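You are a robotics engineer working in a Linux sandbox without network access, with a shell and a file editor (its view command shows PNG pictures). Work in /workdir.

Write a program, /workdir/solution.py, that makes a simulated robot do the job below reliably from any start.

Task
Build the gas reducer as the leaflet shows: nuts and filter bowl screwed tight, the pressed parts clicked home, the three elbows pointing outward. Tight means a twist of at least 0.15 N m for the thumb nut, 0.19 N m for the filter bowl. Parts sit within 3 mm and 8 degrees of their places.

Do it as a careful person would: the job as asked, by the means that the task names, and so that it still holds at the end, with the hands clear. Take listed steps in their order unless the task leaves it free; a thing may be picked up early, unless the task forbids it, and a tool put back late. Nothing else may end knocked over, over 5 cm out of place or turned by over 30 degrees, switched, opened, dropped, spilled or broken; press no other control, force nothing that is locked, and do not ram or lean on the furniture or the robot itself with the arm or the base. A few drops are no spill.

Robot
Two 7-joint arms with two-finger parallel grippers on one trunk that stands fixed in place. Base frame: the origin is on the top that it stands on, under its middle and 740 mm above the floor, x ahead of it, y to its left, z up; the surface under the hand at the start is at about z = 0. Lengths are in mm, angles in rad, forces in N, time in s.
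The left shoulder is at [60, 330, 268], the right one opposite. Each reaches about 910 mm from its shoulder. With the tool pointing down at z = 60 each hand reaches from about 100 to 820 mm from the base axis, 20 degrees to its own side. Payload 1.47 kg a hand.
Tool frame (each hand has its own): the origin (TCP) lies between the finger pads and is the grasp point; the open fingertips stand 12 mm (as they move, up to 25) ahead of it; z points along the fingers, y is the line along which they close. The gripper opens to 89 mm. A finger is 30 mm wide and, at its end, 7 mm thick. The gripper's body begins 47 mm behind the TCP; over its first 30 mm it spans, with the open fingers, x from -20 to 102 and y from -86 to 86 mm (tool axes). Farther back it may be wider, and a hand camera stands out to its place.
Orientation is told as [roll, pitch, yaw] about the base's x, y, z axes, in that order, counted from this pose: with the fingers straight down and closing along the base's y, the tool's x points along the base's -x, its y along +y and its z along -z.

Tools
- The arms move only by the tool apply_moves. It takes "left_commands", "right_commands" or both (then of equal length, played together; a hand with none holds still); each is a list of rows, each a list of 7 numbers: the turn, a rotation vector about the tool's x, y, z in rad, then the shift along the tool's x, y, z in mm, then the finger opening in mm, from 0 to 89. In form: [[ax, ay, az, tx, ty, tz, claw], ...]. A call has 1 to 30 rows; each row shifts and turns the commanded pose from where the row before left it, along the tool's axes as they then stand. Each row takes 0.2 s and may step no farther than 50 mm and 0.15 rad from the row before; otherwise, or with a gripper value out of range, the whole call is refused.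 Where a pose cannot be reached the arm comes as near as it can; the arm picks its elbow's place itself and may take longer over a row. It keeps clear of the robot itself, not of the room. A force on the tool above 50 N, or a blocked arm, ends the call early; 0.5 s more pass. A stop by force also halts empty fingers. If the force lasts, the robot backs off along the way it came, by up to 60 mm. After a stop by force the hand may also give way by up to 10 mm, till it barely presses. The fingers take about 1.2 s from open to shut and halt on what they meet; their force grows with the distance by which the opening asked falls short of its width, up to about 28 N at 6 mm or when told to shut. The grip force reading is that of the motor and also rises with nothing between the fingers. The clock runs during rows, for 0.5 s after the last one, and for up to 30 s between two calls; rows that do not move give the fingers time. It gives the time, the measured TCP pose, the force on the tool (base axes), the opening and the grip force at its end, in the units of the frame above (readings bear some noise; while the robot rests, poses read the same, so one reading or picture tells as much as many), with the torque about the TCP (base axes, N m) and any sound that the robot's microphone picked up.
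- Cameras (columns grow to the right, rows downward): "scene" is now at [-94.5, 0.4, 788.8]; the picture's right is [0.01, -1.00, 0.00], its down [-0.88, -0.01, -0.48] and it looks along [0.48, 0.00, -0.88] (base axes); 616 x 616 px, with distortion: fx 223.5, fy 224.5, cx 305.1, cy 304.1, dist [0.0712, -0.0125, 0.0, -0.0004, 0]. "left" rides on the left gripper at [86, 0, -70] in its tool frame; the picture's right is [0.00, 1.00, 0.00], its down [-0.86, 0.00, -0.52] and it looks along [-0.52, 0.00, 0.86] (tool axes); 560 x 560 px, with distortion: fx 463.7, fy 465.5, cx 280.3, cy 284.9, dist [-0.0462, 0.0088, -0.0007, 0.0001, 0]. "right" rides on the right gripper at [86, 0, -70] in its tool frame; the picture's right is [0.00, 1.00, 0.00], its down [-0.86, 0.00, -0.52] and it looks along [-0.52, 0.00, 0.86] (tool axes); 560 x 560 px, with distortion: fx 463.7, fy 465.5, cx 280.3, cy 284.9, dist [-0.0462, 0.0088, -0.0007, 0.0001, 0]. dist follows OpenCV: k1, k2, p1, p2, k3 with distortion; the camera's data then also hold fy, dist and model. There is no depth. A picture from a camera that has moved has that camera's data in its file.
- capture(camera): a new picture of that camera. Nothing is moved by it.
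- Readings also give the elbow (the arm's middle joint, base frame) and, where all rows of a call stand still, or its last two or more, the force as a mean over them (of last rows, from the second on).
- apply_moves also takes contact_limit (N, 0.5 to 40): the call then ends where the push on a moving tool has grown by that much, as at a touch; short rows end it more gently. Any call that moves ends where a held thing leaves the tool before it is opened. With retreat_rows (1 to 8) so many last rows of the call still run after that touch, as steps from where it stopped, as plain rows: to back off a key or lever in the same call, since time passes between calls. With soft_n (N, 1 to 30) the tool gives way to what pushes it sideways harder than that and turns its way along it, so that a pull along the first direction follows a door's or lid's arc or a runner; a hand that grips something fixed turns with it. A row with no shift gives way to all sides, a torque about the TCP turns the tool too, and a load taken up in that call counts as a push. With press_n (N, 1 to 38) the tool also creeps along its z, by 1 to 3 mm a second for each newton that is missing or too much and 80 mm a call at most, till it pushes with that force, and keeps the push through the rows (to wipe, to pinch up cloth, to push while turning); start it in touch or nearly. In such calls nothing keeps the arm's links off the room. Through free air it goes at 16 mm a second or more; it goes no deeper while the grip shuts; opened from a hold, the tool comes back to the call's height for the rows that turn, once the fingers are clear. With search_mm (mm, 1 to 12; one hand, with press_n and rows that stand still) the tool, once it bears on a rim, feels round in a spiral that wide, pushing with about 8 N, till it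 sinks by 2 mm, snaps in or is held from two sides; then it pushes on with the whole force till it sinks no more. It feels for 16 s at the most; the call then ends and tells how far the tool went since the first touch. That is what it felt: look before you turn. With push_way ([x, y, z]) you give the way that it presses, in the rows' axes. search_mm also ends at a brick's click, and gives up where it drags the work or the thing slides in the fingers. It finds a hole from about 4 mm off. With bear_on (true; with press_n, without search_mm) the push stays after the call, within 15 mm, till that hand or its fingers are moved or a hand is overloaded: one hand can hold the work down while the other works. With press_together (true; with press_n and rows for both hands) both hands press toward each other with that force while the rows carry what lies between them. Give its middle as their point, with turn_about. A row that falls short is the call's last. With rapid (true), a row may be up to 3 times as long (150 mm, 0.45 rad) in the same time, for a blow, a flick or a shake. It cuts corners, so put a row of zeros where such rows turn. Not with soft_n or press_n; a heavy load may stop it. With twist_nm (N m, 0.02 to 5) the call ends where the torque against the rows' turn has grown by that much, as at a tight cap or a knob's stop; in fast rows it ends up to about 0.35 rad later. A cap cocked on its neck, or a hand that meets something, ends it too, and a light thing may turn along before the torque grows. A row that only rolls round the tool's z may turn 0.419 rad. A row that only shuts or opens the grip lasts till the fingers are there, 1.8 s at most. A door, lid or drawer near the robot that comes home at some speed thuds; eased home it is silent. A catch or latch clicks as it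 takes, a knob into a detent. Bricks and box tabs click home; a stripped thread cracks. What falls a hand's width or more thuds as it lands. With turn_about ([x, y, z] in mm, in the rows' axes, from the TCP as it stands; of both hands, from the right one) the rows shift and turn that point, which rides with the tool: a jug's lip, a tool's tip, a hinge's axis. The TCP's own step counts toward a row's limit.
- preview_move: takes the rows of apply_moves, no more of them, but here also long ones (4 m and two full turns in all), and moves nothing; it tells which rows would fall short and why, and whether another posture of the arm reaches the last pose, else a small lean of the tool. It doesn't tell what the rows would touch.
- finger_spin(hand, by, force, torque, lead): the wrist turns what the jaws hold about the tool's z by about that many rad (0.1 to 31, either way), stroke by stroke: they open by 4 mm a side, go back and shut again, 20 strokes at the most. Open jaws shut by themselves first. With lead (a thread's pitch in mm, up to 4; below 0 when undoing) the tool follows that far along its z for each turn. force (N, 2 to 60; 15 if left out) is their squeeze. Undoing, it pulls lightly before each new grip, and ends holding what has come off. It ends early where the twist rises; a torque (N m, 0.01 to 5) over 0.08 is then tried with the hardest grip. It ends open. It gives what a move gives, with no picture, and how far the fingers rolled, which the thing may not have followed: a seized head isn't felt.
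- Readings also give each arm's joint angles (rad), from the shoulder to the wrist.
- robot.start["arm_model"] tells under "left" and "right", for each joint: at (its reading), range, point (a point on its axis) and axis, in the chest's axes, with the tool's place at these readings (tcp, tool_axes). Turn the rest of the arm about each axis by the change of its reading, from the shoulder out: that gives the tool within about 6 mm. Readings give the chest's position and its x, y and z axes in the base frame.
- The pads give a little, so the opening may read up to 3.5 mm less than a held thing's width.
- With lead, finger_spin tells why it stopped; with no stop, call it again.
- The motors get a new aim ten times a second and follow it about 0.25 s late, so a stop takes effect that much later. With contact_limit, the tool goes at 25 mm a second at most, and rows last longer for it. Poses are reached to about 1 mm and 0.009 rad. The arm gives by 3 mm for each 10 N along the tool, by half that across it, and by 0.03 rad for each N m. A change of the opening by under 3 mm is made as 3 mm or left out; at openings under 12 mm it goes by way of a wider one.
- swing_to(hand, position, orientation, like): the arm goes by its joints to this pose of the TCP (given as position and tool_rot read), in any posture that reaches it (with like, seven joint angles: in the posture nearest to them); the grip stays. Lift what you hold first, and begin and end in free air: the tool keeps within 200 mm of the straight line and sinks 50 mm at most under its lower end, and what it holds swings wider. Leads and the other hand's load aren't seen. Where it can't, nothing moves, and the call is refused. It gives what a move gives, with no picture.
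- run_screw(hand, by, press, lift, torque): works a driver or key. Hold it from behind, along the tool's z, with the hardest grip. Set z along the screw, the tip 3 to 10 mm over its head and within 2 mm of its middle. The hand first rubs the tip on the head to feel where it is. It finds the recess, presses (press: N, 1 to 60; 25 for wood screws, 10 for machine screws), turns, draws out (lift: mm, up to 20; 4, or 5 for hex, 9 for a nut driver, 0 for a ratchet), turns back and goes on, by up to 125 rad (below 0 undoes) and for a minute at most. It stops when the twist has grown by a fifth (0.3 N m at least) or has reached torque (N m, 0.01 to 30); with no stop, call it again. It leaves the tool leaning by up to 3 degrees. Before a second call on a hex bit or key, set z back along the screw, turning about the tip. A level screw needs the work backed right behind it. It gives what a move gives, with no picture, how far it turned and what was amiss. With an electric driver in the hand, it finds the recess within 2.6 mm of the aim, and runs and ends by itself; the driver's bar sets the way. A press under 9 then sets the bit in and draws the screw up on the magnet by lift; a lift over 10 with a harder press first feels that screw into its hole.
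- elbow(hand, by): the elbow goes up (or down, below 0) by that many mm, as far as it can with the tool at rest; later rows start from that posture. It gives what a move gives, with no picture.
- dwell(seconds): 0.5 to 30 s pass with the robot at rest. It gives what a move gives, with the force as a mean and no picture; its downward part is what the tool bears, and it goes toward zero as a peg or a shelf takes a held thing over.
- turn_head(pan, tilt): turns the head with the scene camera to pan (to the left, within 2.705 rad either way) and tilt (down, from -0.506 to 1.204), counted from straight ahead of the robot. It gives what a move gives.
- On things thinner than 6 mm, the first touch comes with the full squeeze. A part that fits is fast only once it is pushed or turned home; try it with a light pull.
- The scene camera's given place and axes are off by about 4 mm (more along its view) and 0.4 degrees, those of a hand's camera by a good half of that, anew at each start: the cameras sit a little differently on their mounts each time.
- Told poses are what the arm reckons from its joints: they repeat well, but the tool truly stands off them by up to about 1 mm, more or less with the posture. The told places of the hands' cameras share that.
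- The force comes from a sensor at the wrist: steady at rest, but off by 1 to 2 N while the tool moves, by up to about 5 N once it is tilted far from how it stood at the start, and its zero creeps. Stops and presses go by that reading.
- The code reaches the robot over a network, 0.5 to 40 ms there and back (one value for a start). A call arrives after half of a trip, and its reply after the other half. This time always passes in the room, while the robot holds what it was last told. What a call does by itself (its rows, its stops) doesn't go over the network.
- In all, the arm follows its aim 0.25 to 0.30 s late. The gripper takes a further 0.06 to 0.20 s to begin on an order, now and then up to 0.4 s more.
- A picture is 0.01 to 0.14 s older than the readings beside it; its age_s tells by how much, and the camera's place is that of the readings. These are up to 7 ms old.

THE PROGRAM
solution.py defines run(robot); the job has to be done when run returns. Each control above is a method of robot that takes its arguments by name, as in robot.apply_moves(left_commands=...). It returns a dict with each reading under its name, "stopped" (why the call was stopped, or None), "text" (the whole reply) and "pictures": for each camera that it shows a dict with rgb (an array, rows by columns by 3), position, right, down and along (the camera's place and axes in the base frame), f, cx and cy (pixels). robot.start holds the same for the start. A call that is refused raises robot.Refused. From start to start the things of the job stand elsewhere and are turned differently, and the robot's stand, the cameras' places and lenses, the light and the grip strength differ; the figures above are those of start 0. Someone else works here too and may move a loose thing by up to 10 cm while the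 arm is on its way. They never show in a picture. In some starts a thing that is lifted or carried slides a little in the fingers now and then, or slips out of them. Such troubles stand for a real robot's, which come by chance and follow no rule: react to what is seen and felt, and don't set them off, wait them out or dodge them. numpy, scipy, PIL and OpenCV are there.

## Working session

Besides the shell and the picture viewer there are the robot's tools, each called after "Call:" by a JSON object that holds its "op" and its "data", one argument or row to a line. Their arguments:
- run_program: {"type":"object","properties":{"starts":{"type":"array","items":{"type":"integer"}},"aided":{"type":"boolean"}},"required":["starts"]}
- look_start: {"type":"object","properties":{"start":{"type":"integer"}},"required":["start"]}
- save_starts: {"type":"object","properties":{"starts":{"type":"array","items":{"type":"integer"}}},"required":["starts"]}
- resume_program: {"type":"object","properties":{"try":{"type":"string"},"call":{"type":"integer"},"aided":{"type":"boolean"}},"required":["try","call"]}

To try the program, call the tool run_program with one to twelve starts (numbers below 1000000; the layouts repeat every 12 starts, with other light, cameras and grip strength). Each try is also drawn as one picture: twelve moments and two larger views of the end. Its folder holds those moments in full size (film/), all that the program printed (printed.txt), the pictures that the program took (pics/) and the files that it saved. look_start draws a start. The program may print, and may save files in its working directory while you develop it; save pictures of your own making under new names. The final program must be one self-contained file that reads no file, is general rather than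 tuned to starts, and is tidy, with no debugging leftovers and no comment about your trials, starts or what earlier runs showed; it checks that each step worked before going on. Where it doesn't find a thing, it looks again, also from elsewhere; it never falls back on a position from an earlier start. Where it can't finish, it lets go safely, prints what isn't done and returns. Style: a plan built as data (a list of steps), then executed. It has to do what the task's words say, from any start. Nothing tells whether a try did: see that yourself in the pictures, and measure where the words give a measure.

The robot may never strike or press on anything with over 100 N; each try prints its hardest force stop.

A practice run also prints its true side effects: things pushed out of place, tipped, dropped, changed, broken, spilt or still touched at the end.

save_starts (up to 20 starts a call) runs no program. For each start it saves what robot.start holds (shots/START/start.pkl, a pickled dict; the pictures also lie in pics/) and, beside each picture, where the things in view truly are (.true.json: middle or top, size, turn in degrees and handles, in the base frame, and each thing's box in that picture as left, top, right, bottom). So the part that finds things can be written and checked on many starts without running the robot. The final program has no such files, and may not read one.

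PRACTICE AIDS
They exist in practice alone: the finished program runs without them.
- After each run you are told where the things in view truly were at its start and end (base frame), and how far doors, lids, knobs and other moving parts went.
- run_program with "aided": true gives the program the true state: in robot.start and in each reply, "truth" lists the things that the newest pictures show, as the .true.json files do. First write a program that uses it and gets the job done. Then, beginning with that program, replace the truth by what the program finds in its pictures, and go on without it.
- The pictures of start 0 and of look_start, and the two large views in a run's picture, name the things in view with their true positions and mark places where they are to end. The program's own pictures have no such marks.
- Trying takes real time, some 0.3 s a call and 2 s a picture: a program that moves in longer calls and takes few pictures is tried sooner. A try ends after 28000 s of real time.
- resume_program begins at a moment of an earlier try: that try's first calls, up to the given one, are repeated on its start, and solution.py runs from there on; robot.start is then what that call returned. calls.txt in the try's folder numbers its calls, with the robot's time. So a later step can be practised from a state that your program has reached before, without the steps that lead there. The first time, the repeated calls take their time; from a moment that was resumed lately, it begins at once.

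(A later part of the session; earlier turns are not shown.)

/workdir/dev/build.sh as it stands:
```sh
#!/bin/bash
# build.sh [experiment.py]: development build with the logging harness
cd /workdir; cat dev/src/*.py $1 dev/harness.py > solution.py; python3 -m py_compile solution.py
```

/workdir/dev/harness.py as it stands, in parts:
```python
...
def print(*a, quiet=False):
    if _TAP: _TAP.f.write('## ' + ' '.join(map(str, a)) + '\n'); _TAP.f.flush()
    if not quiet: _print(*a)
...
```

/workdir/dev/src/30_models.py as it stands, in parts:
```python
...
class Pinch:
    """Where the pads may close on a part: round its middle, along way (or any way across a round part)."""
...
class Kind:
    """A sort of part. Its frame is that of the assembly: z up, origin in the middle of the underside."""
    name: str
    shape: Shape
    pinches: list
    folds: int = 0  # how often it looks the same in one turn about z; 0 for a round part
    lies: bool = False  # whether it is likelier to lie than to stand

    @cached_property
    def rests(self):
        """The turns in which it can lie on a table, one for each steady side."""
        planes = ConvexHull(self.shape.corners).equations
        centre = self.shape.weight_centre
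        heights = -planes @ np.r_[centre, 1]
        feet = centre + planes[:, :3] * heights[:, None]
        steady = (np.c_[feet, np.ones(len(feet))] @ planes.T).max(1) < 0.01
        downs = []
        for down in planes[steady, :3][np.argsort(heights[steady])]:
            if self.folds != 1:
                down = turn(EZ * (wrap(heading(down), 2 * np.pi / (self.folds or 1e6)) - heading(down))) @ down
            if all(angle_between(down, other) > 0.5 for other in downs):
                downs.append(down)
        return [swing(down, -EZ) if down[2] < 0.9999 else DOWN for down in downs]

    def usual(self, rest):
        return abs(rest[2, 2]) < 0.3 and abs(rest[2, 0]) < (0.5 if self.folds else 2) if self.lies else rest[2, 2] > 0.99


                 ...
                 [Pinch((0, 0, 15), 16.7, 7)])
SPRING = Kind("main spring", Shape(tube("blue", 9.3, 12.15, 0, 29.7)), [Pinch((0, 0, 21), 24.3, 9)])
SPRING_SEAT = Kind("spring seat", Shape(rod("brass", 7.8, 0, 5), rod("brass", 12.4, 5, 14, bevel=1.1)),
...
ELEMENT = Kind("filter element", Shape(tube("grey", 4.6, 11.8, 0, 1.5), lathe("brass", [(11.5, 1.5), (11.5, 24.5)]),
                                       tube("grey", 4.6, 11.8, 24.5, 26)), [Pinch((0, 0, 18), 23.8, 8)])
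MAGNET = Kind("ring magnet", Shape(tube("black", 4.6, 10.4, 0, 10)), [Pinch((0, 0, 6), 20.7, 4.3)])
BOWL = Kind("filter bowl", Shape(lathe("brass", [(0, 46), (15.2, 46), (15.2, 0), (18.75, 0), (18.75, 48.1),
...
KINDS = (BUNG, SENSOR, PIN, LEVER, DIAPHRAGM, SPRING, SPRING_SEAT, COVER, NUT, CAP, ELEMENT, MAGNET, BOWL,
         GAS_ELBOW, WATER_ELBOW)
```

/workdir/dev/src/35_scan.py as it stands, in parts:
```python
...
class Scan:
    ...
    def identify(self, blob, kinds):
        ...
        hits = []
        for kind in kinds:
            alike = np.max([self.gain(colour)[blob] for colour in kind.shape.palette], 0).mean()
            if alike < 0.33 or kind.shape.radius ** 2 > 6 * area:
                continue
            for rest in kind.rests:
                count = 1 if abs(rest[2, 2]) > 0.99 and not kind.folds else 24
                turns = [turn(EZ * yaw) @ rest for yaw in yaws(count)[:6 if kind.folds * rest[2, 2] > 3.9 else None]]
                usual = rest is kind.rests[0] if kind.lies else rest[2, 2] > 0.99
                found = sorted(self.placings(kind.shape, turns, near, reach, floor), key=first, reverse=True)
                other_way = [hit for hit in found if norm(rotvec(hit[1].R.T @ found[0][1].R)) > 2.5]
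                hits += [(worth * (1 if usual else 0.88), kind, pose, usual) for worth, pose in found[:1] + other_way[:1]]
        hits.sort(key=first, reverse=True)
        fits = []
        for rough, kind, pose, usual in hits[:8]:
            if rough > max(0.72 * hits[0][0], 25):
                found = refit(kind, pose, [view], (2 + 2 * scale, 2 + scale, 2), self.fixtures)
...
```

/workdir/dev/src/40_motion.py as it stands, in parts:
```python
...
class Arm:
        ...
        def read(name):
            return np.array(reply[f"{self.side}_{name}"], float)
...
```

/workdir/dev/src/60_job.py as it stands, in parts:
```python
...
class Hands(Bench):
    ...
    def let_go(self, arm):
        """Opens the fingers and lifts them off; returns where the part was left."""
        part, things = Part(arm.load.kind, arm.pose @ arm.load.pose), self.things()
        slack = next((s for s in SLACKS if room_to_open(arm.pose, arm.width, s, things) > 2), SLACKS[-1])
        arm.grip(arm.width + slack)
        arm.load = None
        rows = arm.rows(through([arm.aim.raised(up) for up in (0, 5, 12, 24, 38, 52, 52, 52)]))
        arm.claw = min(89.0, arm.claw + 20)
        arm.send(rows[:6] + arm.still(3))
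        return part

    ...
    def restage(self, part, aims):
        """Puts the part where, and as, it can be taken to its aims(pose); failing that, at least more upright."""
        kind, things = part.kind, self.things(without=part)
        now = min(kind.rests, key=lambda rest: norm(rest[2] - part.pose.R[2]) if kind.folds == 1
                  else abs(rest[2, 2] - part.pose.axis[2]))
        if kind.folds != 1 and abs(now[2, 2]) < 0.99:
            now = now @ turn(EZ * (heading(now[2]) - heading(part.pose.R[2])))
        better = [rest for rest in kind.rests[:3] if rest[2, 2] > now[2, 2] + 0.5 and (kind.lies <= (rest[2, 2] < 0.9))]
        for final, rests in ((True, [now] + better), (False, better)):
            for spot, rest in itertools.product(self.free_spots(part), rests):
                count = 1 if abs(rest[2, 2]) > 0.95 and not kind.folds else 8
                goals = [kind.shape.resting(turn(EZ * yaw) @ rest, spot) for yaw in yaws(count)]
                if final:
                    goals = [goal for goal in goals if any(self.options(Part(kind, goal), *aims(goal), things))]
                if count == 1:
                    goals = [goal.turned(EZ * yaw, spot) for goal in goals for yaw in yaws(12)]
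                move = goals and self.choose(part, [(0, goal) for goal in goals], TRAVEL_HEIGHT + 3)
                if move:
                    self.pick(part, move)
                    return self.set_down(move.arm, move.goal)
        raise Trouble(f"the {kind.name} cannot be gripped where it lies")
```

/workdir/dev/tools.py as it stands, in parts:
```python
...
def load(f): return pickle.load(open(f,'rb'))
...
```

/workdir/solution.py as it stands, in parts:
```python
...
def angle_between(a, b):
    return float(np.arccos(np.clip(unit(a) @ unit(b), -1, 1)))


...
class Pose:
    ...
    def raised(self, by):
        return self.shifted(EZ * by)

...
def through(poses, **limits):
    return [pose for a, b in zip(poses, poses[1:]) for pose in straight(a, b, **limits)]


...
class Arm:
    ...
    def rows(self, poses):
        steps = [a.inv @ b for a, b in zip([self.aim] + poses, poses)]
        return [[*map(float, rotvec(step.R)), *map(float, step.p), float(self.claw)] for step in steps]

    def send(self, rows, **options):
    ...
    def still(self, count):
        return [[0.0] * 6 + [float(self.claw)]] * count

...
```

```bash
cd /workdir; cat > /tmp/t.py <<'E'
exec(open('/workdir/dev/tools.py').read())
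for k in KINDS:
    print(k.name,[ (np.round(r[2],2).tolist(),bool(k.usual(r))) for r in k.rests])
st=load('shots/0/start.pkl'); print(st.keys()); print('click' in st.get('text','').lower()); print(st.get('text','')[:300])
E
python3 /tmp/t.py; grep -il click runs/*/log.txt; grep -h -o "sound[^|]*" runs/*/log.txt | sort | uniq -c
```

```text
inlet bung [([-1.0, -0.0, 0.0], True), ([0.0, 0.0, -1.0], False), ([0.0, 0.0, 1.0], False)]
temperature sensor [([-1.0, 0.0, -0.04], True), ([0.0, 0.0, -1.0], False), ([0.0, 0.0, 1.0], False)]
valve pin [([-1.0, 0.0, -0.0], False), ([0.0, 0.0, 1.0], True), ([0.0, 0.0, -1.0], False)]
valve lever [([0.0, 0.0, 1.0], True), ([0.0, 0.0, -1.0], False), ([-0.25, -0.97, 0.0], False), ([-0.25, 0.97, 0.0], False), ([0.84, -0.55, 0.0], False), ([0.84, 0.55, 0.0], False), ([1.0, 0.0, 0.0], False), ([-1.0, 0.0, 0.0], False)]
diaphragm [([0.0, 0.0, 1.0], True), ([0.0, 0.0, -1.0], False), ([-0.56, -0.0, -0.83], False)]
main spring [([-1.0, 0.0, 0.0], False), ([0.0, 0.0, -1.0], False), ([0.0, 0.0, 1.0], True)]
spring seat [([0.0, 0.0, -1.0], False), ([0.0, 0.0, 1.0], True), ([-0.74, -0.0, 0.68], False), ([-1.0, 0.0, 0.0], False)]
cover [([0.0, 0.0, 1.0], True), ([-0.77, 0.0, -0.64], False), ([-0.47, -0.41, -0.78], False), ([-0.47, 0.41, -0.78], False), ([0.0, 0.0, -1.0], False)]
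thumb nut [([0.0, 0.0, -1.0], False), ([0.0, 0.0, 1.0], True), ([-0.68, -0.0, 0.73], False), ([-1.0, 0.0, -0.0], False)]
adjuster cap [([0.0, 0.0, -1.0], False), ([0.0, 0.0, 1.0], True), ([-1.0, 0.0, 0.0], False)]
filter element [([-1.0, 0.0, 0.0], False), ([0.0, 0.0, 1.0], True), ([0.0, 0.0, -1.0], False)]
ring magnet [([0.0, 0.0, -1.0], False), ([0.0, 0.0, 1.0], True), ([-1.0, -0.0, 0.0], False)]
filter bowl [([-1.0, -0.0, -0.0], True), ([0.0, 0.0, -1.0], False), ([0.0, 0.0, 1.0], False)]
gas elbow [([-0.13, -0.99, 0.0], True), ([-0.13, 0.99, 0.0], True), ([-0.21, -0.03, -0.98], False), ([0.99, 0.13, 0.0], False), ([0.7, -0.09, -0.71], False), ([-1.0, 0.0, 0.0], False)]
water elbow [([-0.08, 1.0, 0.0], True), ([-0.08, -1.0, 0.0], True), ([-0.15, 0.02, -0.99], False), ([0.99, 0.13, 0.0], False), ([0.7, -0.09, -0.71], False), ([-1.0, 0.0, 0.0], False)]
dict_keys(['stopped', 'text', 'time', 'left_position', 'left_tool_rot', 'left_wrist_force', 'left_moment', 'left_grip_width', 'left_grip_force', 'left_joint angles', 'left_elbow', 'right_position', 'right_tool_rot', 'right_wrist_force', 'right_moment', 'right_grip_width', 'right_grip_force', 'right_joint angles', 'right_elbow', 'chest position', 'chest axes', 'head pan, tilt', 'pictures', 'arm_model'])
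False
time: 0.0
left_position: [370.3, 128.6, 333.3]
left_tool_rot: [0.0, 0.0, 0.0]
left_wrist_force: [0.0, 0.0, 0.0]
left_moment: [0.0, 0.0, 0.0]
left_grip_width: 88.7
left_grip_force: 0.1
left_joint angles: [1.066, -0.407, -0.394, 2.103, -0.154, 1.419, -2.417]
left_elbow: [43.0, 402.0, 555.8]
right_posi
```

```bash
cd /workdir; python3 - <<'E'
import re
def sub(f,a,b):
    s=open('dev/src/'+f).read(); assert s.count(a)==1,(f,a,s.count(a)); open('dev/src/'+f,'w').write(s.replace(a,b))
sub('35_scan.py',"usual = rest is kind.rests[0] if kind.lies else rest[2, 2] > 0.99","usual = kind.usual(rest)")
sub('30_models.py',"""    lies: bool = False  # whether it is likelier to lie than to stand
""","""    lies: bool = False  # whether it is likelier to lie than to stand
    reversible: bool = False  # whether either end may be up
""")
sub('30_models.py',"""            if all(angle_between(down, other) > 0.5 for other in downs):""","""            if all(angle_between(down, other) > 0.5 for other in downs) and not (self.reversible and down[2] > 0.5):""")
sub('30_models.py',"[Pinch((0, 0, 21), 24.3, 9)])","[Pinch((0, 0, 21), 24.3, 9)], reversible=True)")
sub('30_models.py',"[Pinch((0, 0, 18), 23.8, 8)])","[Pinch((0, 0, 18), 23.8, 8)], reversible=True)")
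sub('30_models.py',"[Pinch((0, 0, 6), 20.7, 4.3)])","[Pinch((0, 0, 6), 20.7, 4.3)], reversible=True)")
sub('60_job.py',"""        better = [rest for rest in kind.rests[:3] if rest[2, 2] > now[2, 2] + 0.5 and (kind.lies <= (rest[2, 2] < 0.9))]
""","""        better = [rest for rest in kind.rests
                  if rest[2, 2] > now[2, 2] + 0.2 and (kind.usual(rest) or abs(rest[2, 2]) < 0.1)][:3]
""")
sub('60_job.py',"""        rows = arm.rows(through([arm.aim.raised(up) for up in (0, 5, 12, 24, 38, 52, 52, 52)]))
        arm.claw = min(89.0, arm.claw + 20)
        arm.send(rows[:6] + arm.still(3))
""","""        rows = arm.rows([arm.aim.raised(up) for up in (5, 12, 24, 38, 52)]) + arm.still(1)
        arm.claw = min(89.0, arm.claw + 20)
        arm.send(rows + arm.still(3))
""")
E
cat > dev/sub.py <<'E'
def sub(f,a,b):
    import glob
    f=glob.glob('/workdir/dev/src/'+f+'*')[0]
    s=open(f).read(); assert s.count(a)==1,(f,a,s.count(a)); open(f,'w').write(s.replace(a,b))
E
dev/build.sh; python3 -m pyflakes solution.py 2>/dev/null | head
```

```text
(no output)
```

Call:
{"op": "run_program", "data": {
  "starts": [2,4,7],
  "aided": true
}}

```text
start 2: the program ran to its end; ended at 1929 s after 795 calls; force stops 0; side effects: none; picture: runs/013_start2/film.png
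truly, at the start (base frame, mm): valve pin middle [371.0, 149.0, 7.0], turned -117.0 degrees; valve lever middle [233.0, 196.0, 4.0], turned 89.0 degrees; diaphragm middle [113.0, 215.0, 11.0], turned 148.0 degrees; main spring middle [262.0, 451.0, 15.0], turned -22.0 degrees; spring seat middle [402.0, 219.0, 7.0], turned 108.0 degrees; reducer cover middle [286.0, 334.0, 27.0], turned -92.0 degrees; filter element middle [210.0, 132.0, 13.0], turned -57.0 degrees; ring magnet middle [197.0, 32.0, 5.0], turned 129.0 degrees; thumb nut middle [127.0, 45.0, 7.0], turned 8.0 degrees; thumb nut middle [188.0, -105.0, 7.0], turned -28.0 degrees; thumb nut middle [469.0, -87.0, 7.0], turned 152.0 degrees; thumb nut middle [106.0, -61.0, 7.0], turned 163.0 degrees; adjuster cap middle [460.0, 181.0, 7.0], turned 158.0 degrees; filter bowl middle [520.0, 277.0, 19.0], turned 161.0 degrees; water elbow middle [486.0, -331.0, 9.0], turned -69.0 degrees; water elbow middle [437.0, -148.0, 9.0], turned -151.0 degrees
truly, at the end (base frame, mm): reducer cover middle [345.0, 1.0, 86.0], turned -90.0 degrees; thumb nut middle [306.0, 39.0, 73.0], turned -7.0 degrees; thumb nut middle [306.0, -39.0, 73.0], turned -35.0 degrees; thumb nut middle [384.0, 39.0, 73.0], turned 150.0 degrees; thumb nut middle [384.0, -39.0, 73.0], turned 146.0 degrees; adjuster cap middle [345.0, 1.0, 111.0], turned 157.0 degrees; filter bowl middle [345.0, 88.0, 57.0], turned 88.0 degrees; water elbow middle [323.0, -90.0, 49.0], turned -89.0 degrees; water elbow middle [367.0, -90.0, 49.0], turned -90.0 degrees; gas elbow middle [263.0, 0.0, 49.0], turned -90.0 degrees; temperature sensor middle [417.0, -17.0, 50.0], turned -144.0 degrees; inlet bung middle [417.0, 19.0, 44.0], turned -77.0 degrees
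thumb nut: the thumb nut is no longer where it was
The gas reducer is built.
real 2142s, in calls 2013s, pictures 151

start 4: the program ran to its end; ended at 2016 s after 796 calls; force stops 1, the hardest at 50 N; side effects: none; picture: runs/013_start4/film.png
truly, at the start (base frame, mm): valve pin middle [431.0, 526.0, 7.0], turned 172.0 degrees; valve lever middle [262.0, 381.0, 4.0], turned 83.0 degrees; diaphragm middle [254.0, 494.0, 11.0], turned 110.0 degrees; main spring middle [195.0, 83.0, 15.0], turned 133.0 degrees; spring seat middle [164.0, 558.0, 7.0], turned 165.0 degrees; reducer cover middle [341.0, 652.0, 27.0], turned 143.0 degrees; ring magnet middle [437.0, 438.0, 5.0], turned -14.0 degrees; thumb nut middle [373.0, -151.0, 7.0], turned 161.0 degrees; thumb nut middle [191.0, -210.0, 7.0], turned 102.0 degrees; thumb nut middle [370.0, 32.0, 7.0], turned -48.0 degrees; thumb nut middle [457.0, 120.0, 7.0], turned 31.0 degrees; adjuster cap middle [442.0, -44.0, 7.0], turned -32.0 degrees; filter bowl middle [370.0, 413.0, 19.0], turned -35.0 degrees; water elbow middle [180.0, -27.0, 9.0], turned 83.0 degrees; water elbow middle [229.0, 168.0, 9.0], turned -84.0 degrees; gas elbow middle [165.0, 216.0, 8.0], turned 9.0 degrees
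truly, at the end (base frame, mm): reducer cover middle [346.0, 200.0, 86.0], turned -180.0 degrees; thumb nut middle [306.0, 239.0, 73.0], turned 127.0 degrees; thumb nut middle [384.0, 161.0, 73.0], turned 87.0 degrees; thumb nut middle [306.0, 161.0, 73.0], turned -52.0 degrees; thumb nut middle [384.0, 239.0, 73.0], turned 117.0 degrees; adjuster cap middle [346.0, 200.0, 111.0], turned -32.0 degrees; filter bowl middle [345.0, 288.0, 57.0], turned 20.0 degrees; water elbow middle [323.0, 110.0, 49.0], turned -89.0 degrees; water elbow middle [367.0, 110.0, 49.0], turned -89.0 degrees; gas elbow middle [263.0, 200.0, 49.0], turned -90.0 degrees; temperature sensor middle [417.0, 183.0, 50.0], turned -145.0 degrees; inlet bung middle [417.0, 219.0, 44.0], turned -62.0 degrees
water elbow: the water elbow is no longer where it was
water elbow: the water elbow is no longer where it was
water elbow: the water elbow is no longer where it was
The gas reducer is built.
real 2126s, in calls 2002s, pictures 161

start 7: the program ran to its end; ended at 776 s after 326 calls; force stops 0; side effects: none; picture: runs/013_start7/film.png
truly, at the start (base frame, mm): valve pin middle [376.0, 339.0, 7.0], turned 37.0 degrees; valve lever middle [355.0, 282.0, 4.0], turned 11.0 degrees; diaphragm middle [293.0, 415.0, 11.0], turned 30.0 degrees; main spring middle [424.0, 549.0, 15.0], turned 50.0 degrees; spring seat middle [427.0, 310.0, 7.0], turned 3.0 degrees; reducer cover middle [545.0, 422.0, 27.0], turned -178.0 degrees; filter element middle [200.0, 89.0, 13.0], turned 81.0 degrees; ring magnet middle [152.0, 301.0, 5.0], turned -90.0 degrees; thumb nut middle [401.0, -268.0, 7.0], turned -23.0 degrees; thumb nut middle [481.0, 32.0, 7.0], turned 161.0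 degrees; thumb nut middle [387.0, -109.0, 7.0], turned -127.0 degrees; thumb nut middle [372.0, -372.0, 7.0], turned -156.0 degrees; adjuster cap middle [260.0, -280.0, 7.0], turned -161.0 degrees; filter bowl middle [218.0, 234.0, 19.0], turned 52.0 degrees; water elbow middle [426.0, -165.0, 9.0], turned 50.0 degrees; water elbow middle [521.0, -208.0, 9.0], turned 51.0 degrees
truly, at the end (base frame, mm): valve lever middle [355.0, 282.0, 4.0], turned 11.0 degrees; diaphragm middle [293.0, 415.0, 11.0], turned 30.0 degrees; main spring middle [424.0, 549.0, 15.0], turned 50.0 degrees; spring seat middle [427.0, 310.0, 7.0], turned 3.0 degrees; reducer cover middle [545.0, 422.0, 27.0], turned -178.0 degrees; filter element middle [200.0, 89.0, 13.0], turned 81.0 degrees; ring magnet middle [152.0, 301.0, 5.0], turned -90.0 degrees; thumb nut middle [401.0, -268.0, 7.0], turned -23.0 degrees; thumb nut middle [481.0, 32.0, 7.0], turned 161.0 degrees; thumb nut middle [387.0, -109.0, 7.0], turned -127.0 degrees; thumb nut middle [372.0, -372.0, 7.0], turned -156.0 degrees; adjuster cap middle [260.0, -280.0, 7.0], turned -161.0 degrees; filter bowl middle [218.0, 234.0, 19.0], turned 52.0 degrees; water elbow middle [426.0, -165.0, 9.0], turned 50.0 degrees; water elbow middle [521.0, -208.0, 9.0], turned 51.0 degrees; gas elbow middle [156.0, -119.0, 8.0], turned -77.0 degrees
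inlet bung: the inlet bung does not go in
inlet bung: the inlet bung does not go in
inlet bung: the inlet bung does not go in
inlet bung: the inlet bung does not go in
inlet bung: the inlet bung does not show in its place
Not done: inlet bung, temperature sensor, valve pin, valve lever, diaphragm, main spring, spring seat, cover, thumb nut, thumb nut, thumb nut, thumb nut, adjuster cap, filter element, ring magnet, filter bowl, gas elbow, water elbow, water elbow
real 858s, in calls 798s, pictures 58
```

```bash
cd /workdir; grep '^##' runs/013_start2/log.txt | grep -v -E '^## (seen|body|there|between|width|hold)' | cut -c1-170
```

```text
## fixture [349.88   1.53   0.  ] -0.0 0.71
## fixture [530.78 -33.16   0.  ] -0.01 0.77
## fixture [ 269.27 -251.91    0.  ] 0.0 0.94
## calibrate left [346.01   0.01  -0.01] 0.77 [0.9  1.45 1.96]
## calibrate right [344.8   -0.45   0.78] 0.78 [-1.73 -2.86  1.59]
## ===== inlet bung
## move right yaw 0.82 tilt 0.95 open 31.5 to [417.  18.  37.] yaw -4.42 tries 1
## touch True [0.27 0.19 4.74]
## search [0.33 0.33 2.56] 
## search [0.45 0.26 2.47] ): it sank and bears again, or is held from two sides; the com
## measure [-0.1   0.05  3.88] [ 0.19 -0.5 ] yaw 103.0 0.72 365
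## measure [-0.01  0.08  2.96] [0.11 0.07] yaw 103.0 0.58 375
## top 4.21
## pressed 12 3.81 [-1.4 -0.4 11. ] 0
## pressed 20 1.01 [-4.8 -3.8 19.2] 0
## pressed 28 0.51 [-8.1 -7.4 27.6] 0
## pressed 34 0.01 [-11.3  -9.7  34.1] 0
## pressed 38 -0.09 [-11.9 -11.3  37.8] 0
## measure [ 0.1  -0.07  0.16] [ 0.19 -0.09] yaw 103.0 0.68 464
## NO CLICK
## ===== temperature sensor
## move right yaw 0.67 tilt 0.8 open 23.6 to [416. -19.  36.] yaw -4.05 tries 1
## touch True [0.81 0.73 4.91]
## search [ 1.25  0.59 -0.98] 
## measure [0.13 0.07 1.15] [0.32 0.48] yaw 131.4 0.44 517
## measure [ 0.    0.08 -0.68] [ 0.03 -0.06] yaw 131.4 0.63 363
## measure [-0.03  0.16 -0.74] [-0.18  0.04] yaw 131.4 0.53 444
## top 1.52
## pressed 12 1.42 [-3.6 -2.4 11.9] 0
## pressed 20 1.42 [-4.8 -4.2 18.8] 0
## pressed 28 0.22 [-10.9  -9.4  27.7] 0
## pressed 34 0.12 [-11.9 -11.4  33.4] 0
## pressed 38 0.12 [-13.4 -12.6  37.5] 0
## measure [-0.15  0.2  -1.29] [-0.32  0.48] yaw 131.4 0.5 545
## NO CLICK
## ===== valve pin
## move right yaw -1.57 tilt 0.0 open 25.7 to [345.  17.  31.] yaw -1.57 tries 1
## touch True [0.11 0.83 3.34]
## search [ 0.47 -0.54 -0.26] ): it sank and bears again, or is held from two sides; the com
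## measure [0.2  0.   0.24] [ 0.16 -0.04] yaw 1.0 0.81 255
## ===== valve lever
## move right yaw -1.59 tilt 0.0 open 24.2 to [345. -13.  46.] yaw 1.57 tries 1
## touch True [ 0.14  0.42 -1.69]
## measure [ 0.3  -0.05 -0.26] [ 0.18 -0.12] yaw -0.1 0.79 425
## ===== diaphragm
## no move 31
## move right yaw 0.0 tilt 0.95 open 30.7 to [480. 425.   0.] yaw -2.09 tries 17
## move left yaw -3.4 tilt 0.0 open 30.7 to [345.  -0.  54.] yaw -3.41 tries 1
## touch True [ 0.25  0.08 -0.17]
## measure [-0.08 -0.07 -0.14] [0.26 0.09] yaw -0.0 0.86 1604
## ===== main spring
## move left yaw -3.14 tilt -0.3 open 38.3 to [346.   0.  58.] yaw -3.14 tries 1
## touch True [-0.25  0.01 -0.21]
## measure [-0.05 -0.16 -0.11] [ 0.05 -0.19] yaw 0.2 0.64 583
## ===== spring seat
## move left yaw 1.57 tilt 0.0 open 38.9 to [346.  -0.  83.] yaw -4.71 tries 1
## touch True [-0.3  -0.58 -0.4 ]
## measure [-0.35 -0.04 -0.66] [-0.32 -0.23] yaw 0.1 0.85 504
## ===== cover
## move right yaw -3.95 tilt 0.0 open 51.4 to [346.   1.  58.] yaw -3.93 tries 3
## touch True [ 0.81 -0.11  0.49]
## measure [0.57 0.09 0.63] [ 0.26 -0.21] yaw 0.2 0.69 3893
## ===== thumb nut
## move right yaw -2.36 tilt 0.0 open 34.1 to [384.  37.  71.] yaw -2.36 tries 1
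## thumb nut: the thumb nut is no longer where it was
## ===== thumb nut
## move right yaw -2.36 tilt 0.0 open 34.1 to [384.  37.  71.] yaw -2.36 tries 1
## touch True [-0.19 -0.   -0.13]
## search [-0.1   0.1  -0.45] ): it sank and bears again, or is held from two sides; the com
## measure [-0.12  0.06  5.26] [-0.22 -0.05] yaw -0.2 0.9 485
## spun [-0.23 -0.1   2.98] 18.326 None
## spun [-0.34  0.3  -0.92] 15.708 None
## spun [-0.33 -0.1  -1.42] 3.822 the twist at the wrist rose to the torque asked for
## measure [ 0.03  0.02 -0.3 ] [ 0.   -0.08] yaw -0.0 0.85 485
## ===== thumb nut
## move left yaw -4.19 tilt 0.0 open 34.1 to [306. -39.  72.] yaw -4.19 tries 1
## touch True [ 0.25 -0.37  0.58]
## search [ 0.49 -1.07  0.29] : it sank and bears again, or is held from two sides; the comm
## measure [-0.02  0.04  5.44] [-0.02  0.25] yaw 0.1 0.86 476
## spun [-0.57  0.23  0.92] 19.024 None
## spun [ 0.73  0.23 -2.78] 15.708 None
## spun [-1.27  0.33 -4.18] 2.304 the twist at the wrist rose to the torque asked for
## measure [-0.02  0.11 -0.64] [0.21 0.03] yaw -0.0 0.76 491
## ===== thumb nut
## move right yaw -2.09 tilt 0.0 open 34.1 to [307.  39.  71.] yaw -2.09 tries 1
## touch True [-0.31 -0.12  0.57]
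## search [-0.25  0.04  0.37] ): it sank and bears again, or is held from two sides; the com
## measure [-0.09 -0.11  5.17] [-0.11 -0.26] yaw 0.3 0.89 477
## spun [-0.45  0.46  2.47] 18.326 None
## spun [-0.55  0.26 -0.43] 15.708 None
## spun [-0.56  0.96 -1.03] 3.718 the twist at the wrist rose to the torque asked for
## measure [-0.16  0.02 -0.65] [-0.04 -0.25] yaw 0.0 0.82 482
## ===== thumb nut
## move left yaw 1.57 tilt 0.0 open 34.1 to [384. -40.  72.] yaw 1.57 tries 1
## touch True [ 0.07 -0.58  1.08]
## search [ 0.08 -0.65  0.58] : it sank and bears again, or is held from two sides; the comm
## measure [0.04 0.04 5.53] [0.1  0.24] yaw -0.6 0.9 478
## spun [0.26 0.48 0.49] 18.675 None
## spun [-0.54  0.38 -3.51] 15.708 None
## spun [ 1.26  0.68 -4.51] 3.7 the twist at the wrist rose to the torque asked for
## measure [ 0.01  0.03 -0.48] [-0.09  0.34] yaw 0.0 0.85 492
## ===== adjuster cap
## move left yaw -3.67 tilt 0.0 open 34.7 to [346.   0. 104.] yaw -3.66 tries 1
## touch True [ 0.76 -0.01  6.33]
## search [-0.41  1.04  0.73] : it sank and bears again, or is held from two sides; the comm
## measure [0.04 0.26 3.43] [0.14 0.06] yaw 0.0 0.74 443
## measure [0.07 0.33 3.32] [0.18 0.15] yaw 0.0 0.75 433
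## top 2.72
## pressed 12 2.32 [-4.9  2.9 12.9] 0
## pressed 20 1.92 [-7.6  5.7 19.6] 0
## pressed 28 1.02 [-10.3   9.   28.2] 0
## pressed 34 0.92 [-11.9  10.6  32.6] 0
## pressed 38 0.92 [-13.4  12.3  37.2] 0
## measure [0.08 0.43 1.47] [-0.09  0.18] yaw 0.0 0.7 524
## NO CLICK
## ===== filter element
## move right yaw -2.09 tilt 0.0 open 37.8 to [346.  87.  38.] yaw -2.09 tries 1
## touch True [ 0.46  0.29 -0.36]
## measure [ 0.1   0.07 -0.91] [ 0.11 -0.01] yaw 0.3 0.81 512
## ===== ring magnet
## move right yaw -2.36 tilt 0.0 open 34.7 to [345.  86.  64.] yaw -2.36 tries 1
## touch True [-0.2   0.75 -0.53]
## measure [-0.15  0.16 -0.34] [-0.02 -0.04] yaw -0.1 0.77 367
## ===== filter bowl
## move left yaw -3.47 tilt -0.6 open 51.5 to [345.  88.  36.] yaw 1.5 tries 1
## touch True [-0.56  0.34  0.54]
## measure [ 0.06 -0.05  5.05] [-0.41  0.24] yaw -94.2 0.92 764
## spun [-0.42  0.34  1.08] 17.453 None
## spun [-0.32  0.34  0.38] 1.466 the twist at the wrist rose to the torque asked for
## measure [-0.18  0.11  0.21] [-0.3  -0.14] yaw 0.0 0.85 911
## ===== gas elbow
## move left yaw -3.72 tilt 0.8 open 53.3 to [275.   1.  36.] yaw 1.22 tries 1
## touch True [-0.38  0.5   3.73]
## search [0.01 0.32 0.4 ] : it sank and bears again, or is held from two sides; the comm
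## measure [-0.41 -0.92  1.56] [ 0.38 -0.22] yaw -25.7 0.72 587
## measure [ 0.13 -0.08  1.44] [0.23 0.32] yaw -26.9 0.7 572
## measure [ 0.07 -0.59  1.11] [0.26 0.31] yaw -3.6 0.76 553
## measure [ 0.14 -0.35  0.83] [0.11 0.24] yaw -1.2 0.75 560
## measure [ 0.15 -0.15  1.02] [0.18 0.03] yaw -1.2 0.78 521
## top 1.61
## pressed 12 1.31 [-3.6  3.7 12.7] 0
## pressed 20 0.61 [-6.   7.7 19. ] 0
## pressed 28 0.51 [-8.8 11.8 29. ] 0
## pressed 34 0.51 [-10.   14.   34.2] 0
## pressed 38 0.51 [-10.7  15.5  37. ] 0
## measure [ 0.02 -0.19  0.06] [0.13 0.26] yaw -1.2 0.71 590
## NO CLICK
## ===== water elbow
## no move 0
## move left yaw -4.22 tilt 0.3 open 53.3 to [422. 235.   9.] yaw -4.63 tries 1
## move left yaw -4.66 tilt 0.95 open 53.3 to [368. -80.  36.] yaw -3.14 tries 1
## touch True [-0.49 -0.12 -0.25]
## measure [ 1.13 -0.16  1.34] [-0.03  0.11] yaw -5.8 0.73 604
## measure [-0.08 -0.1   1.79] [ 0.27 -0.36] yaw -4.5 0.64 656
## measure [-0.27 -0.02  1.27] [-0.02 -0.41] yaw 0.9 0.63 665
## measure [-0.31 -0.14  1.72] [ 0.11 -0.35] yaw 1.4 0.67 607
## top 2.32
## pressed 12 2.12 [-1.7  3.4 10.6] 0
## pressed 20 1.92 [-4.7  7.8 21.4] 0
## pressed 28 0.82 [-7.  12.9 28.4] 0
## pressed 34 0.82 [-8.5 15.1 32.8] 0
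## pressed 38 0.82 [-9.5 17.  36.7] 0
## measure [-0.01  0.02  0.76] [ 0.07 -0.68] yaw 0.5 0.63 757
## NO CLICK
## ===== water elbow
## move right yaw -2.79 tilt 0.95 open 53.3 to [324. -79.  35.] yaw -3.14 tries 1
## touch True [-0.04  0.04  0.15]
## measure [ 1.06 -0.12  1.9 ] [0.03 0.09] yaw -5.6 0.76 544
## measure [0.07 0.04 1.75] [0.01 0.18] yaw -4.9 0.66 552
## measure [-0.01  0.04  1.75] [0.16 0.24] yaw 0.0 0.72 552
## measure [0.07 0.07 1.81] [0.16 0.1 ] yaw 0.2 0.7 527
## top 1.69
## pressed 12 1.49 [-2.9 -1.6 11.8] 0
## pressed 20 1.39 [-5.9 -4.3 19.5] 0
## pressed 28 0.39 [-8.6 -6.6 27. ] 0
## pressed 34 0.39 [-10.8  -9.1  34.3] 0
## pressed 38 0.29 [-13.1 -11.   39.7] 0
## measure [-0.28  0.1   0.27] [-0.    0.22] yaw 1.0 0.69 606
## NO CLICK
## The gas reducer is built.
## real 2142s, in calls 2013s, pictures 151
```

View /workdir/runs/013_start2/film.png

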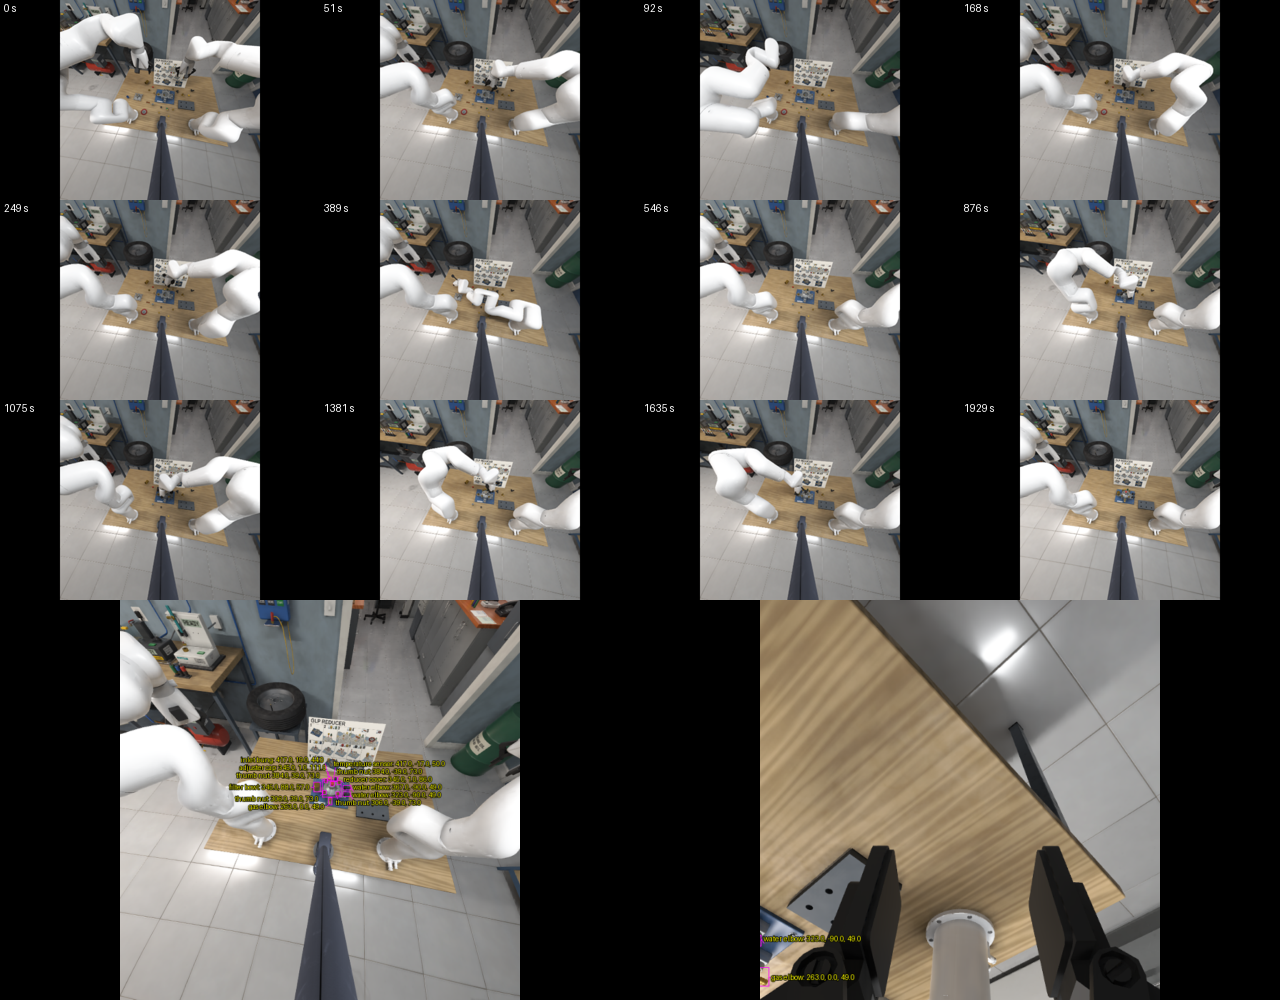

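```bash
cd /workdir; grep -n "press_n" runs/013_start2/log.txt | sed -n 3,12p | cut -c1-520; grep -h -i -o -E "(sound|heard|click|snap|thud|crack|microphone)[^|]*" runs/01*/log.txt | grep -v CLICK | sort | uniq -c; ls runs/013_start2; tail -5 runs/013_start2/calls.txt
```

```text
113:83 t169.7 apply_moves {'right':(6,[0.0,0.0,0.0,0.0,0.0,0.0],0.0),'press_n':12} -> [417.1,20.6,84.5] [-0.001,0.004,2.747] [-1.4,-0.4,11.0] [-0.07,0.08,0.01] 0.0 17.6 q[0.8,0.3,-0.0,2.1,0.0,0.7,1.2] 
115:84 t171.5 apply_moves {'right':(6,[0.0,0.0,0.0,0.0,0.0,0.0],0.0),'press_n':20} -> [417.0,20.6,81.7] [-0.001,0.004,2.745] [-4.8,-3.8,19.2] [-0.15,0.17,0.0] 0.0 17.9 q[0.8,0.3,-0.0,2.1,0.0,0.7,1.2] heard: snap
117:85 t173.2 apply_moves {'right':(6,[0.0,0.0,0.0,0.0,0.0,0.0],0.0),'press_n':28} -> [417.0,20.4,81.2] [0.0,0.002,2.745] [-8.1,-7.4,27.6] [-0.24,0.27,-0.01] 0.0 21.6 q[0.8,0.3,-0.0,2.1,0.0,0.7,1.2] 
119:86 t175.0 apply_moves {'right':(6,[0.0,0.0,0.0,0.0,0.0,0.0],0.0),'press_n':34} -> [417.1,20.3,80.7] [0.002,0.0,2.747] [-11.3,-9.7,34.1] [-0.29,0.38,0.0] 0.0 22.2 q[0.8,0.3,-0.0,2.1,0.0,0.7,1.2] 
121:87 t176.8 apply_moves {'right':(6,[0.0,0.0,0.0,0.0,0.0,0.0],0.0),'press_n':38} -> [417.0,20.2,80.6] [0.0,0.002,2.745] [-11.9,-11.3,37.8] [-0.3,0.42,0.0] 0.0 21.9 q[0.8,0.3,-0.0,2.1,0.0,0.7,1.2] 
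159:110 t235.4 apply_moves {'right':(4,[0.0,0.0,0.0,0.0,0.0,0.0],7.6),'press_n':6,'search_mm':4,'push_way':[0.6982858347993688,0.006442284356228012,0.7157900459567892]} -> [432.2,-35.1,67.0] [0.009,-0.8,2.274] [-2.8,3.1,6.8] [0.07,0.05,-0.02] 16.0 17.0 q[0.7,0.5,-0.4,2.0,1.0,1.3,0.6] the right tool went since the first touch: [1.8, 0.4, -0.9]
180:123 t253.4 apply_moves {'right':(6,[0.0,0.0,0.0,0.0,0.0,0.0],0.0),'press_n':12} -> [417.5,-18.7,93.0] [-0.007,0.001,-2.361] [-3.6,-2.4,11.9] [-0.11,0.1,-0.01] 0.0 22.2 q[1.0,0.2,-0.3,2.2,0.1,0.7,-0.1] 
182:124 t255.2 apply_moves {'right':(6,[0.0,0.0,0.0,0.0,0.0,0.0],0.0),'press_n':20} -> [418.4,-17.5,93.0] [-0.007,0.005,-2.361] [-4.8,-4.2,18.8] [-0.17,0.17,0.0] 0.0 21.7 q[1.0,0.2,-0.3,2.2,0.1,0.7,-0.1] 
184:125 t256.9 apply_moves {'right':(6,[0.0,0.0,0.0,0.0,0.0,0.0],0.0),'press_n':28} -> [417.3,-18.8,91.8] [-0.007,-0.003,-2.36] [-10.9,-9.4,27.7] [-0.32,0.3,0.05] 0.0 22.3 q[1.0,0.2,-0.3,2.2,0.1,0.7,-0.1] heard: snap
186:126 t258.7 apply_moves {'right':(6,[0.0,0.0,0.0,0.0,0.0,0.0],0.0),'press_n':34} -> [417.5,-18.9,91.7] [-0.007,0.0,-2.36] [-11.9,-11.4,33.4] [-0.35,0.31,0.05] 0.0 22.0 q[1.0,0.2,-0.3,2.2,0.1,0.7,-0.1] 
     10 heard: snap
      2 heard: snap 
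calls.txt
film
film.png
log.txt
pics
printed.txt
shots.pkl
solution.py
791 1922.1 s apply_moves
792 1924.1 s apply_moves
793 1924.1 s capture
794 1924.3 s preview_move
795 1928.7 s apply_moves
```

```bash
cd /workdir; grep '^##' runs/013_start7/log.txt | grep -v -E '^## (seen)' | cut -c1-170 | head -90
```

```text
## fixture [342.02  99.3    0.  ] 0.0 0.75
## fixture [519.24  84.29   0.  ] 0.04 0.97
## fixture [ 262.15 -149.7     0.  ] 0.0 0.98
## calibrate left [345.22  99.52   1.12] 0.78 [0.08 2.47 0.76]
## calibrate right [345.24  99.69   0.22] 0.77 [0.63 1.6  0.9 ]
## ===== inlet bung
## no move 0
## move right yaw -2.68 tilt -0.3 open 31.5 to [453. -62.   9.] yaw -2.36 tries 1
## there [-0.65 -0.25  0.  ] 0.86 0.7
## there [0.93 0.37 0.  ] 0.77 0.51
## between [102.53  65.38   8.6 ] up [-1.    0.    0.01] off [-0.04  0.11 -0.54]
## width 0.5
## hold [-0.16  0.28 -0.  ] [ 0.03 -0.14  0.02] 0.74
## hold [-0.2   0.18 -1.39] [0.09 0.77 0.05] 0.73
## move right yaw -2.36 tilt 0.95 open 31.5 to [417. 118.  36.] yaw -4.46 tries 1
## there [0.47 0.29 0.  ] 0.78 0.52
## there [-0.2  -0.05  0.  ] 0.78 0.78
## between [447.19 -71.43   8.31] up [-1. -0.  0.] off [-0.4  -0.15 -0.02]
## width 0.1
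## hold [0.17 0.1  0.  ] [-0.   -0.23  0.02] 0.81
## hold [0.17 0.07 0.01] [-0.08 -0.45  0.42] 0.82
## body [345.1  100.37  -0.28] -0.0024 0.66 4360
## touch True [-0.37  0.71  6.73]
## search [-0.14  0.15  4.77] 
## hold [0.22 0.1  0.  ] [ 0.   -0.29 -0.  ] 0.72
## hold [-0.03  0.08  0.08] [ 0.01 -2.01 -0.01] 0.85
## body [345.1  100.57  -0.33] -0.0026 0.65 4440
## touch True [-0.08 -0.18  6.32]
## search [-0.31  0.81  4.67] 
## hold [-0.58 -0.04 -0.  ] [-0.    0.62  0.01] 0.84
## hold [-0.57 -0.06  0.12] [-0.04  1.06  0.19] 0.86
## body [345.07 100.46  -0.23] -0.0025 0.65 4379
## touch True [-0.29  0.91  6.33]
## search [-0.45  0.91  5.09] ): it sank and bears again, or is held from two sides; the com
## inlet bung: the inlet bung does not go in
## ===== inlet bung
## hold [-0.18  0.29  0.  ] [-0.    0.58  0.01] 0.84
## hold [-0.12  0.25  0.31] [-0.04  1.43  0.27] 0.87
## move right yaw -2.36 tilt 0.95 open 31.5 to [417. 119.  36.] yaw -4.45 tries 1
## there [0.53 0.07 0.  ] 0.77 0.55
## there [-0.42  0.04  0.  ] 0.79 0.75
## between [444.83 -68.8    8.52] up [-1. -0.  0.] off [-0.02  0.11  0.44]
## width 0.1
## hold [0.14 0.18 0.  ] [-0.   -0.33  0.  ] 0.82
## hold [0.11 0.18 0.33] [-0.02 -0.49  0.08] 0.83
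## body [344.9  100.45  -0.14] -0.0028 0.64 4394
## touch True [-0.15  0.59  6.49]
## search [-0.26  0.85  4.83] 
## hold [-0.09  0.02  0.  ] [-0.   -0.01  0.  ] 0.82
## hold [-0.13  0.03  0.45] [-0.01 -0.03  0.07] 0.84
## body [344.95 100.73  -0.17] -0.0025 0.65 4389
## touch True [-0.28  0.36  6.4 ]
## search [-0.66  0.15  5.39] 
## hold [ 0.26 -0.21  0.  ] [-0.   -0.03  0.  ] 0.83
## hold [ 0.25 -0.2   0.3 ] [-0.01  0.02  0.04] 0.84
## body [344.96 100.5   -0.51] -0.0023 0.65 4437
## touch True [-0.12  0.71  6.39]
## search [0.04 0.82 4.86] 
## inlet bung: the inlet bung does not go in
## ===== inlet bung
## hold [-0.2   0.49  0.  ] [-0.    0.37  0.  ] 0.84
## hold [-0.24  0.48  0.79] [ 0.01  0.65 -0.02] 0.85
## move right yaw -2.37 tilt 0.95 open 31.5 to [417. 119.  35.] yaw -4.47 tries 1
## there [0.54 0.19 0.  ] 0.72 0.54
## there [-0.52 -0.02  0.  ] 0.78 0.75
## between [444.15 -69.3    8.64] up [-1. -0.  0.] off [ 0.22 -0.29  0.06]
## width 0.1
## hold [0.28 0.19 0.  ] [-0.  -0.5  0. ] 0.83
## hold [0.25 0.19 0.4 ] [-0.02 -0.7   0.12] 0.85
## body [345.04 100.54  -0.27] -0.0026 0.64 4271
## touch True [0.06 0.02 7.5 ]
## search [-0.21 -0.07  4.81] 
## search [-0.15 -0.15  5.83] ): it sank and bears again, or is held from two sides; the com
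## hold [ 0.12 -0.08  0.  ] [-0.   -0.16  0.01] 0.84
## hold [ 0.05 -0.09  0.86] [-0.04 -0.19  0.2 ] 0.86
## body [344.96 100.48  -0.25] -0.0023 0.65 4398
## touch True [0.02 0.12 6.76]
## search [0.06 0.12 5.11] ): it sank and bears again, or is held from two sides; the com
## hold [ 0.08 -0.18  0.  ] [-0.   -0.09  0.01] 0.83
## hold [ 0.03 -0.19  0.69] [-0.02 -0.07  0.11] 0.84
## body [345.15 100.41  -0.26] -0.0025 0.65 4363
## touch True [-0.04  0.3   6.27]
## search [-0.03  0.36  5.09] ): it sank and bears again, or is held from two sides; the com
## inlet bung: the inlet bung does not go in
## ===== inlet bung
## hold [-0.46  0.39  0.  ] [-0.    0.42  0.  ] 0.8
## hold [-0.52  0.35  1.27] [ 0.01  0.75 -0.03] 0.86
## move left yaw -2.36 tilt 0.95 open 31.5 to [417. 119.  36.] yaw -2.36 tries 1
## there [ 0.18 -0.01  0.  ] 0.81 0.58
## there [ 0.1  -0.04  0.  ] 0.83 0.79
```

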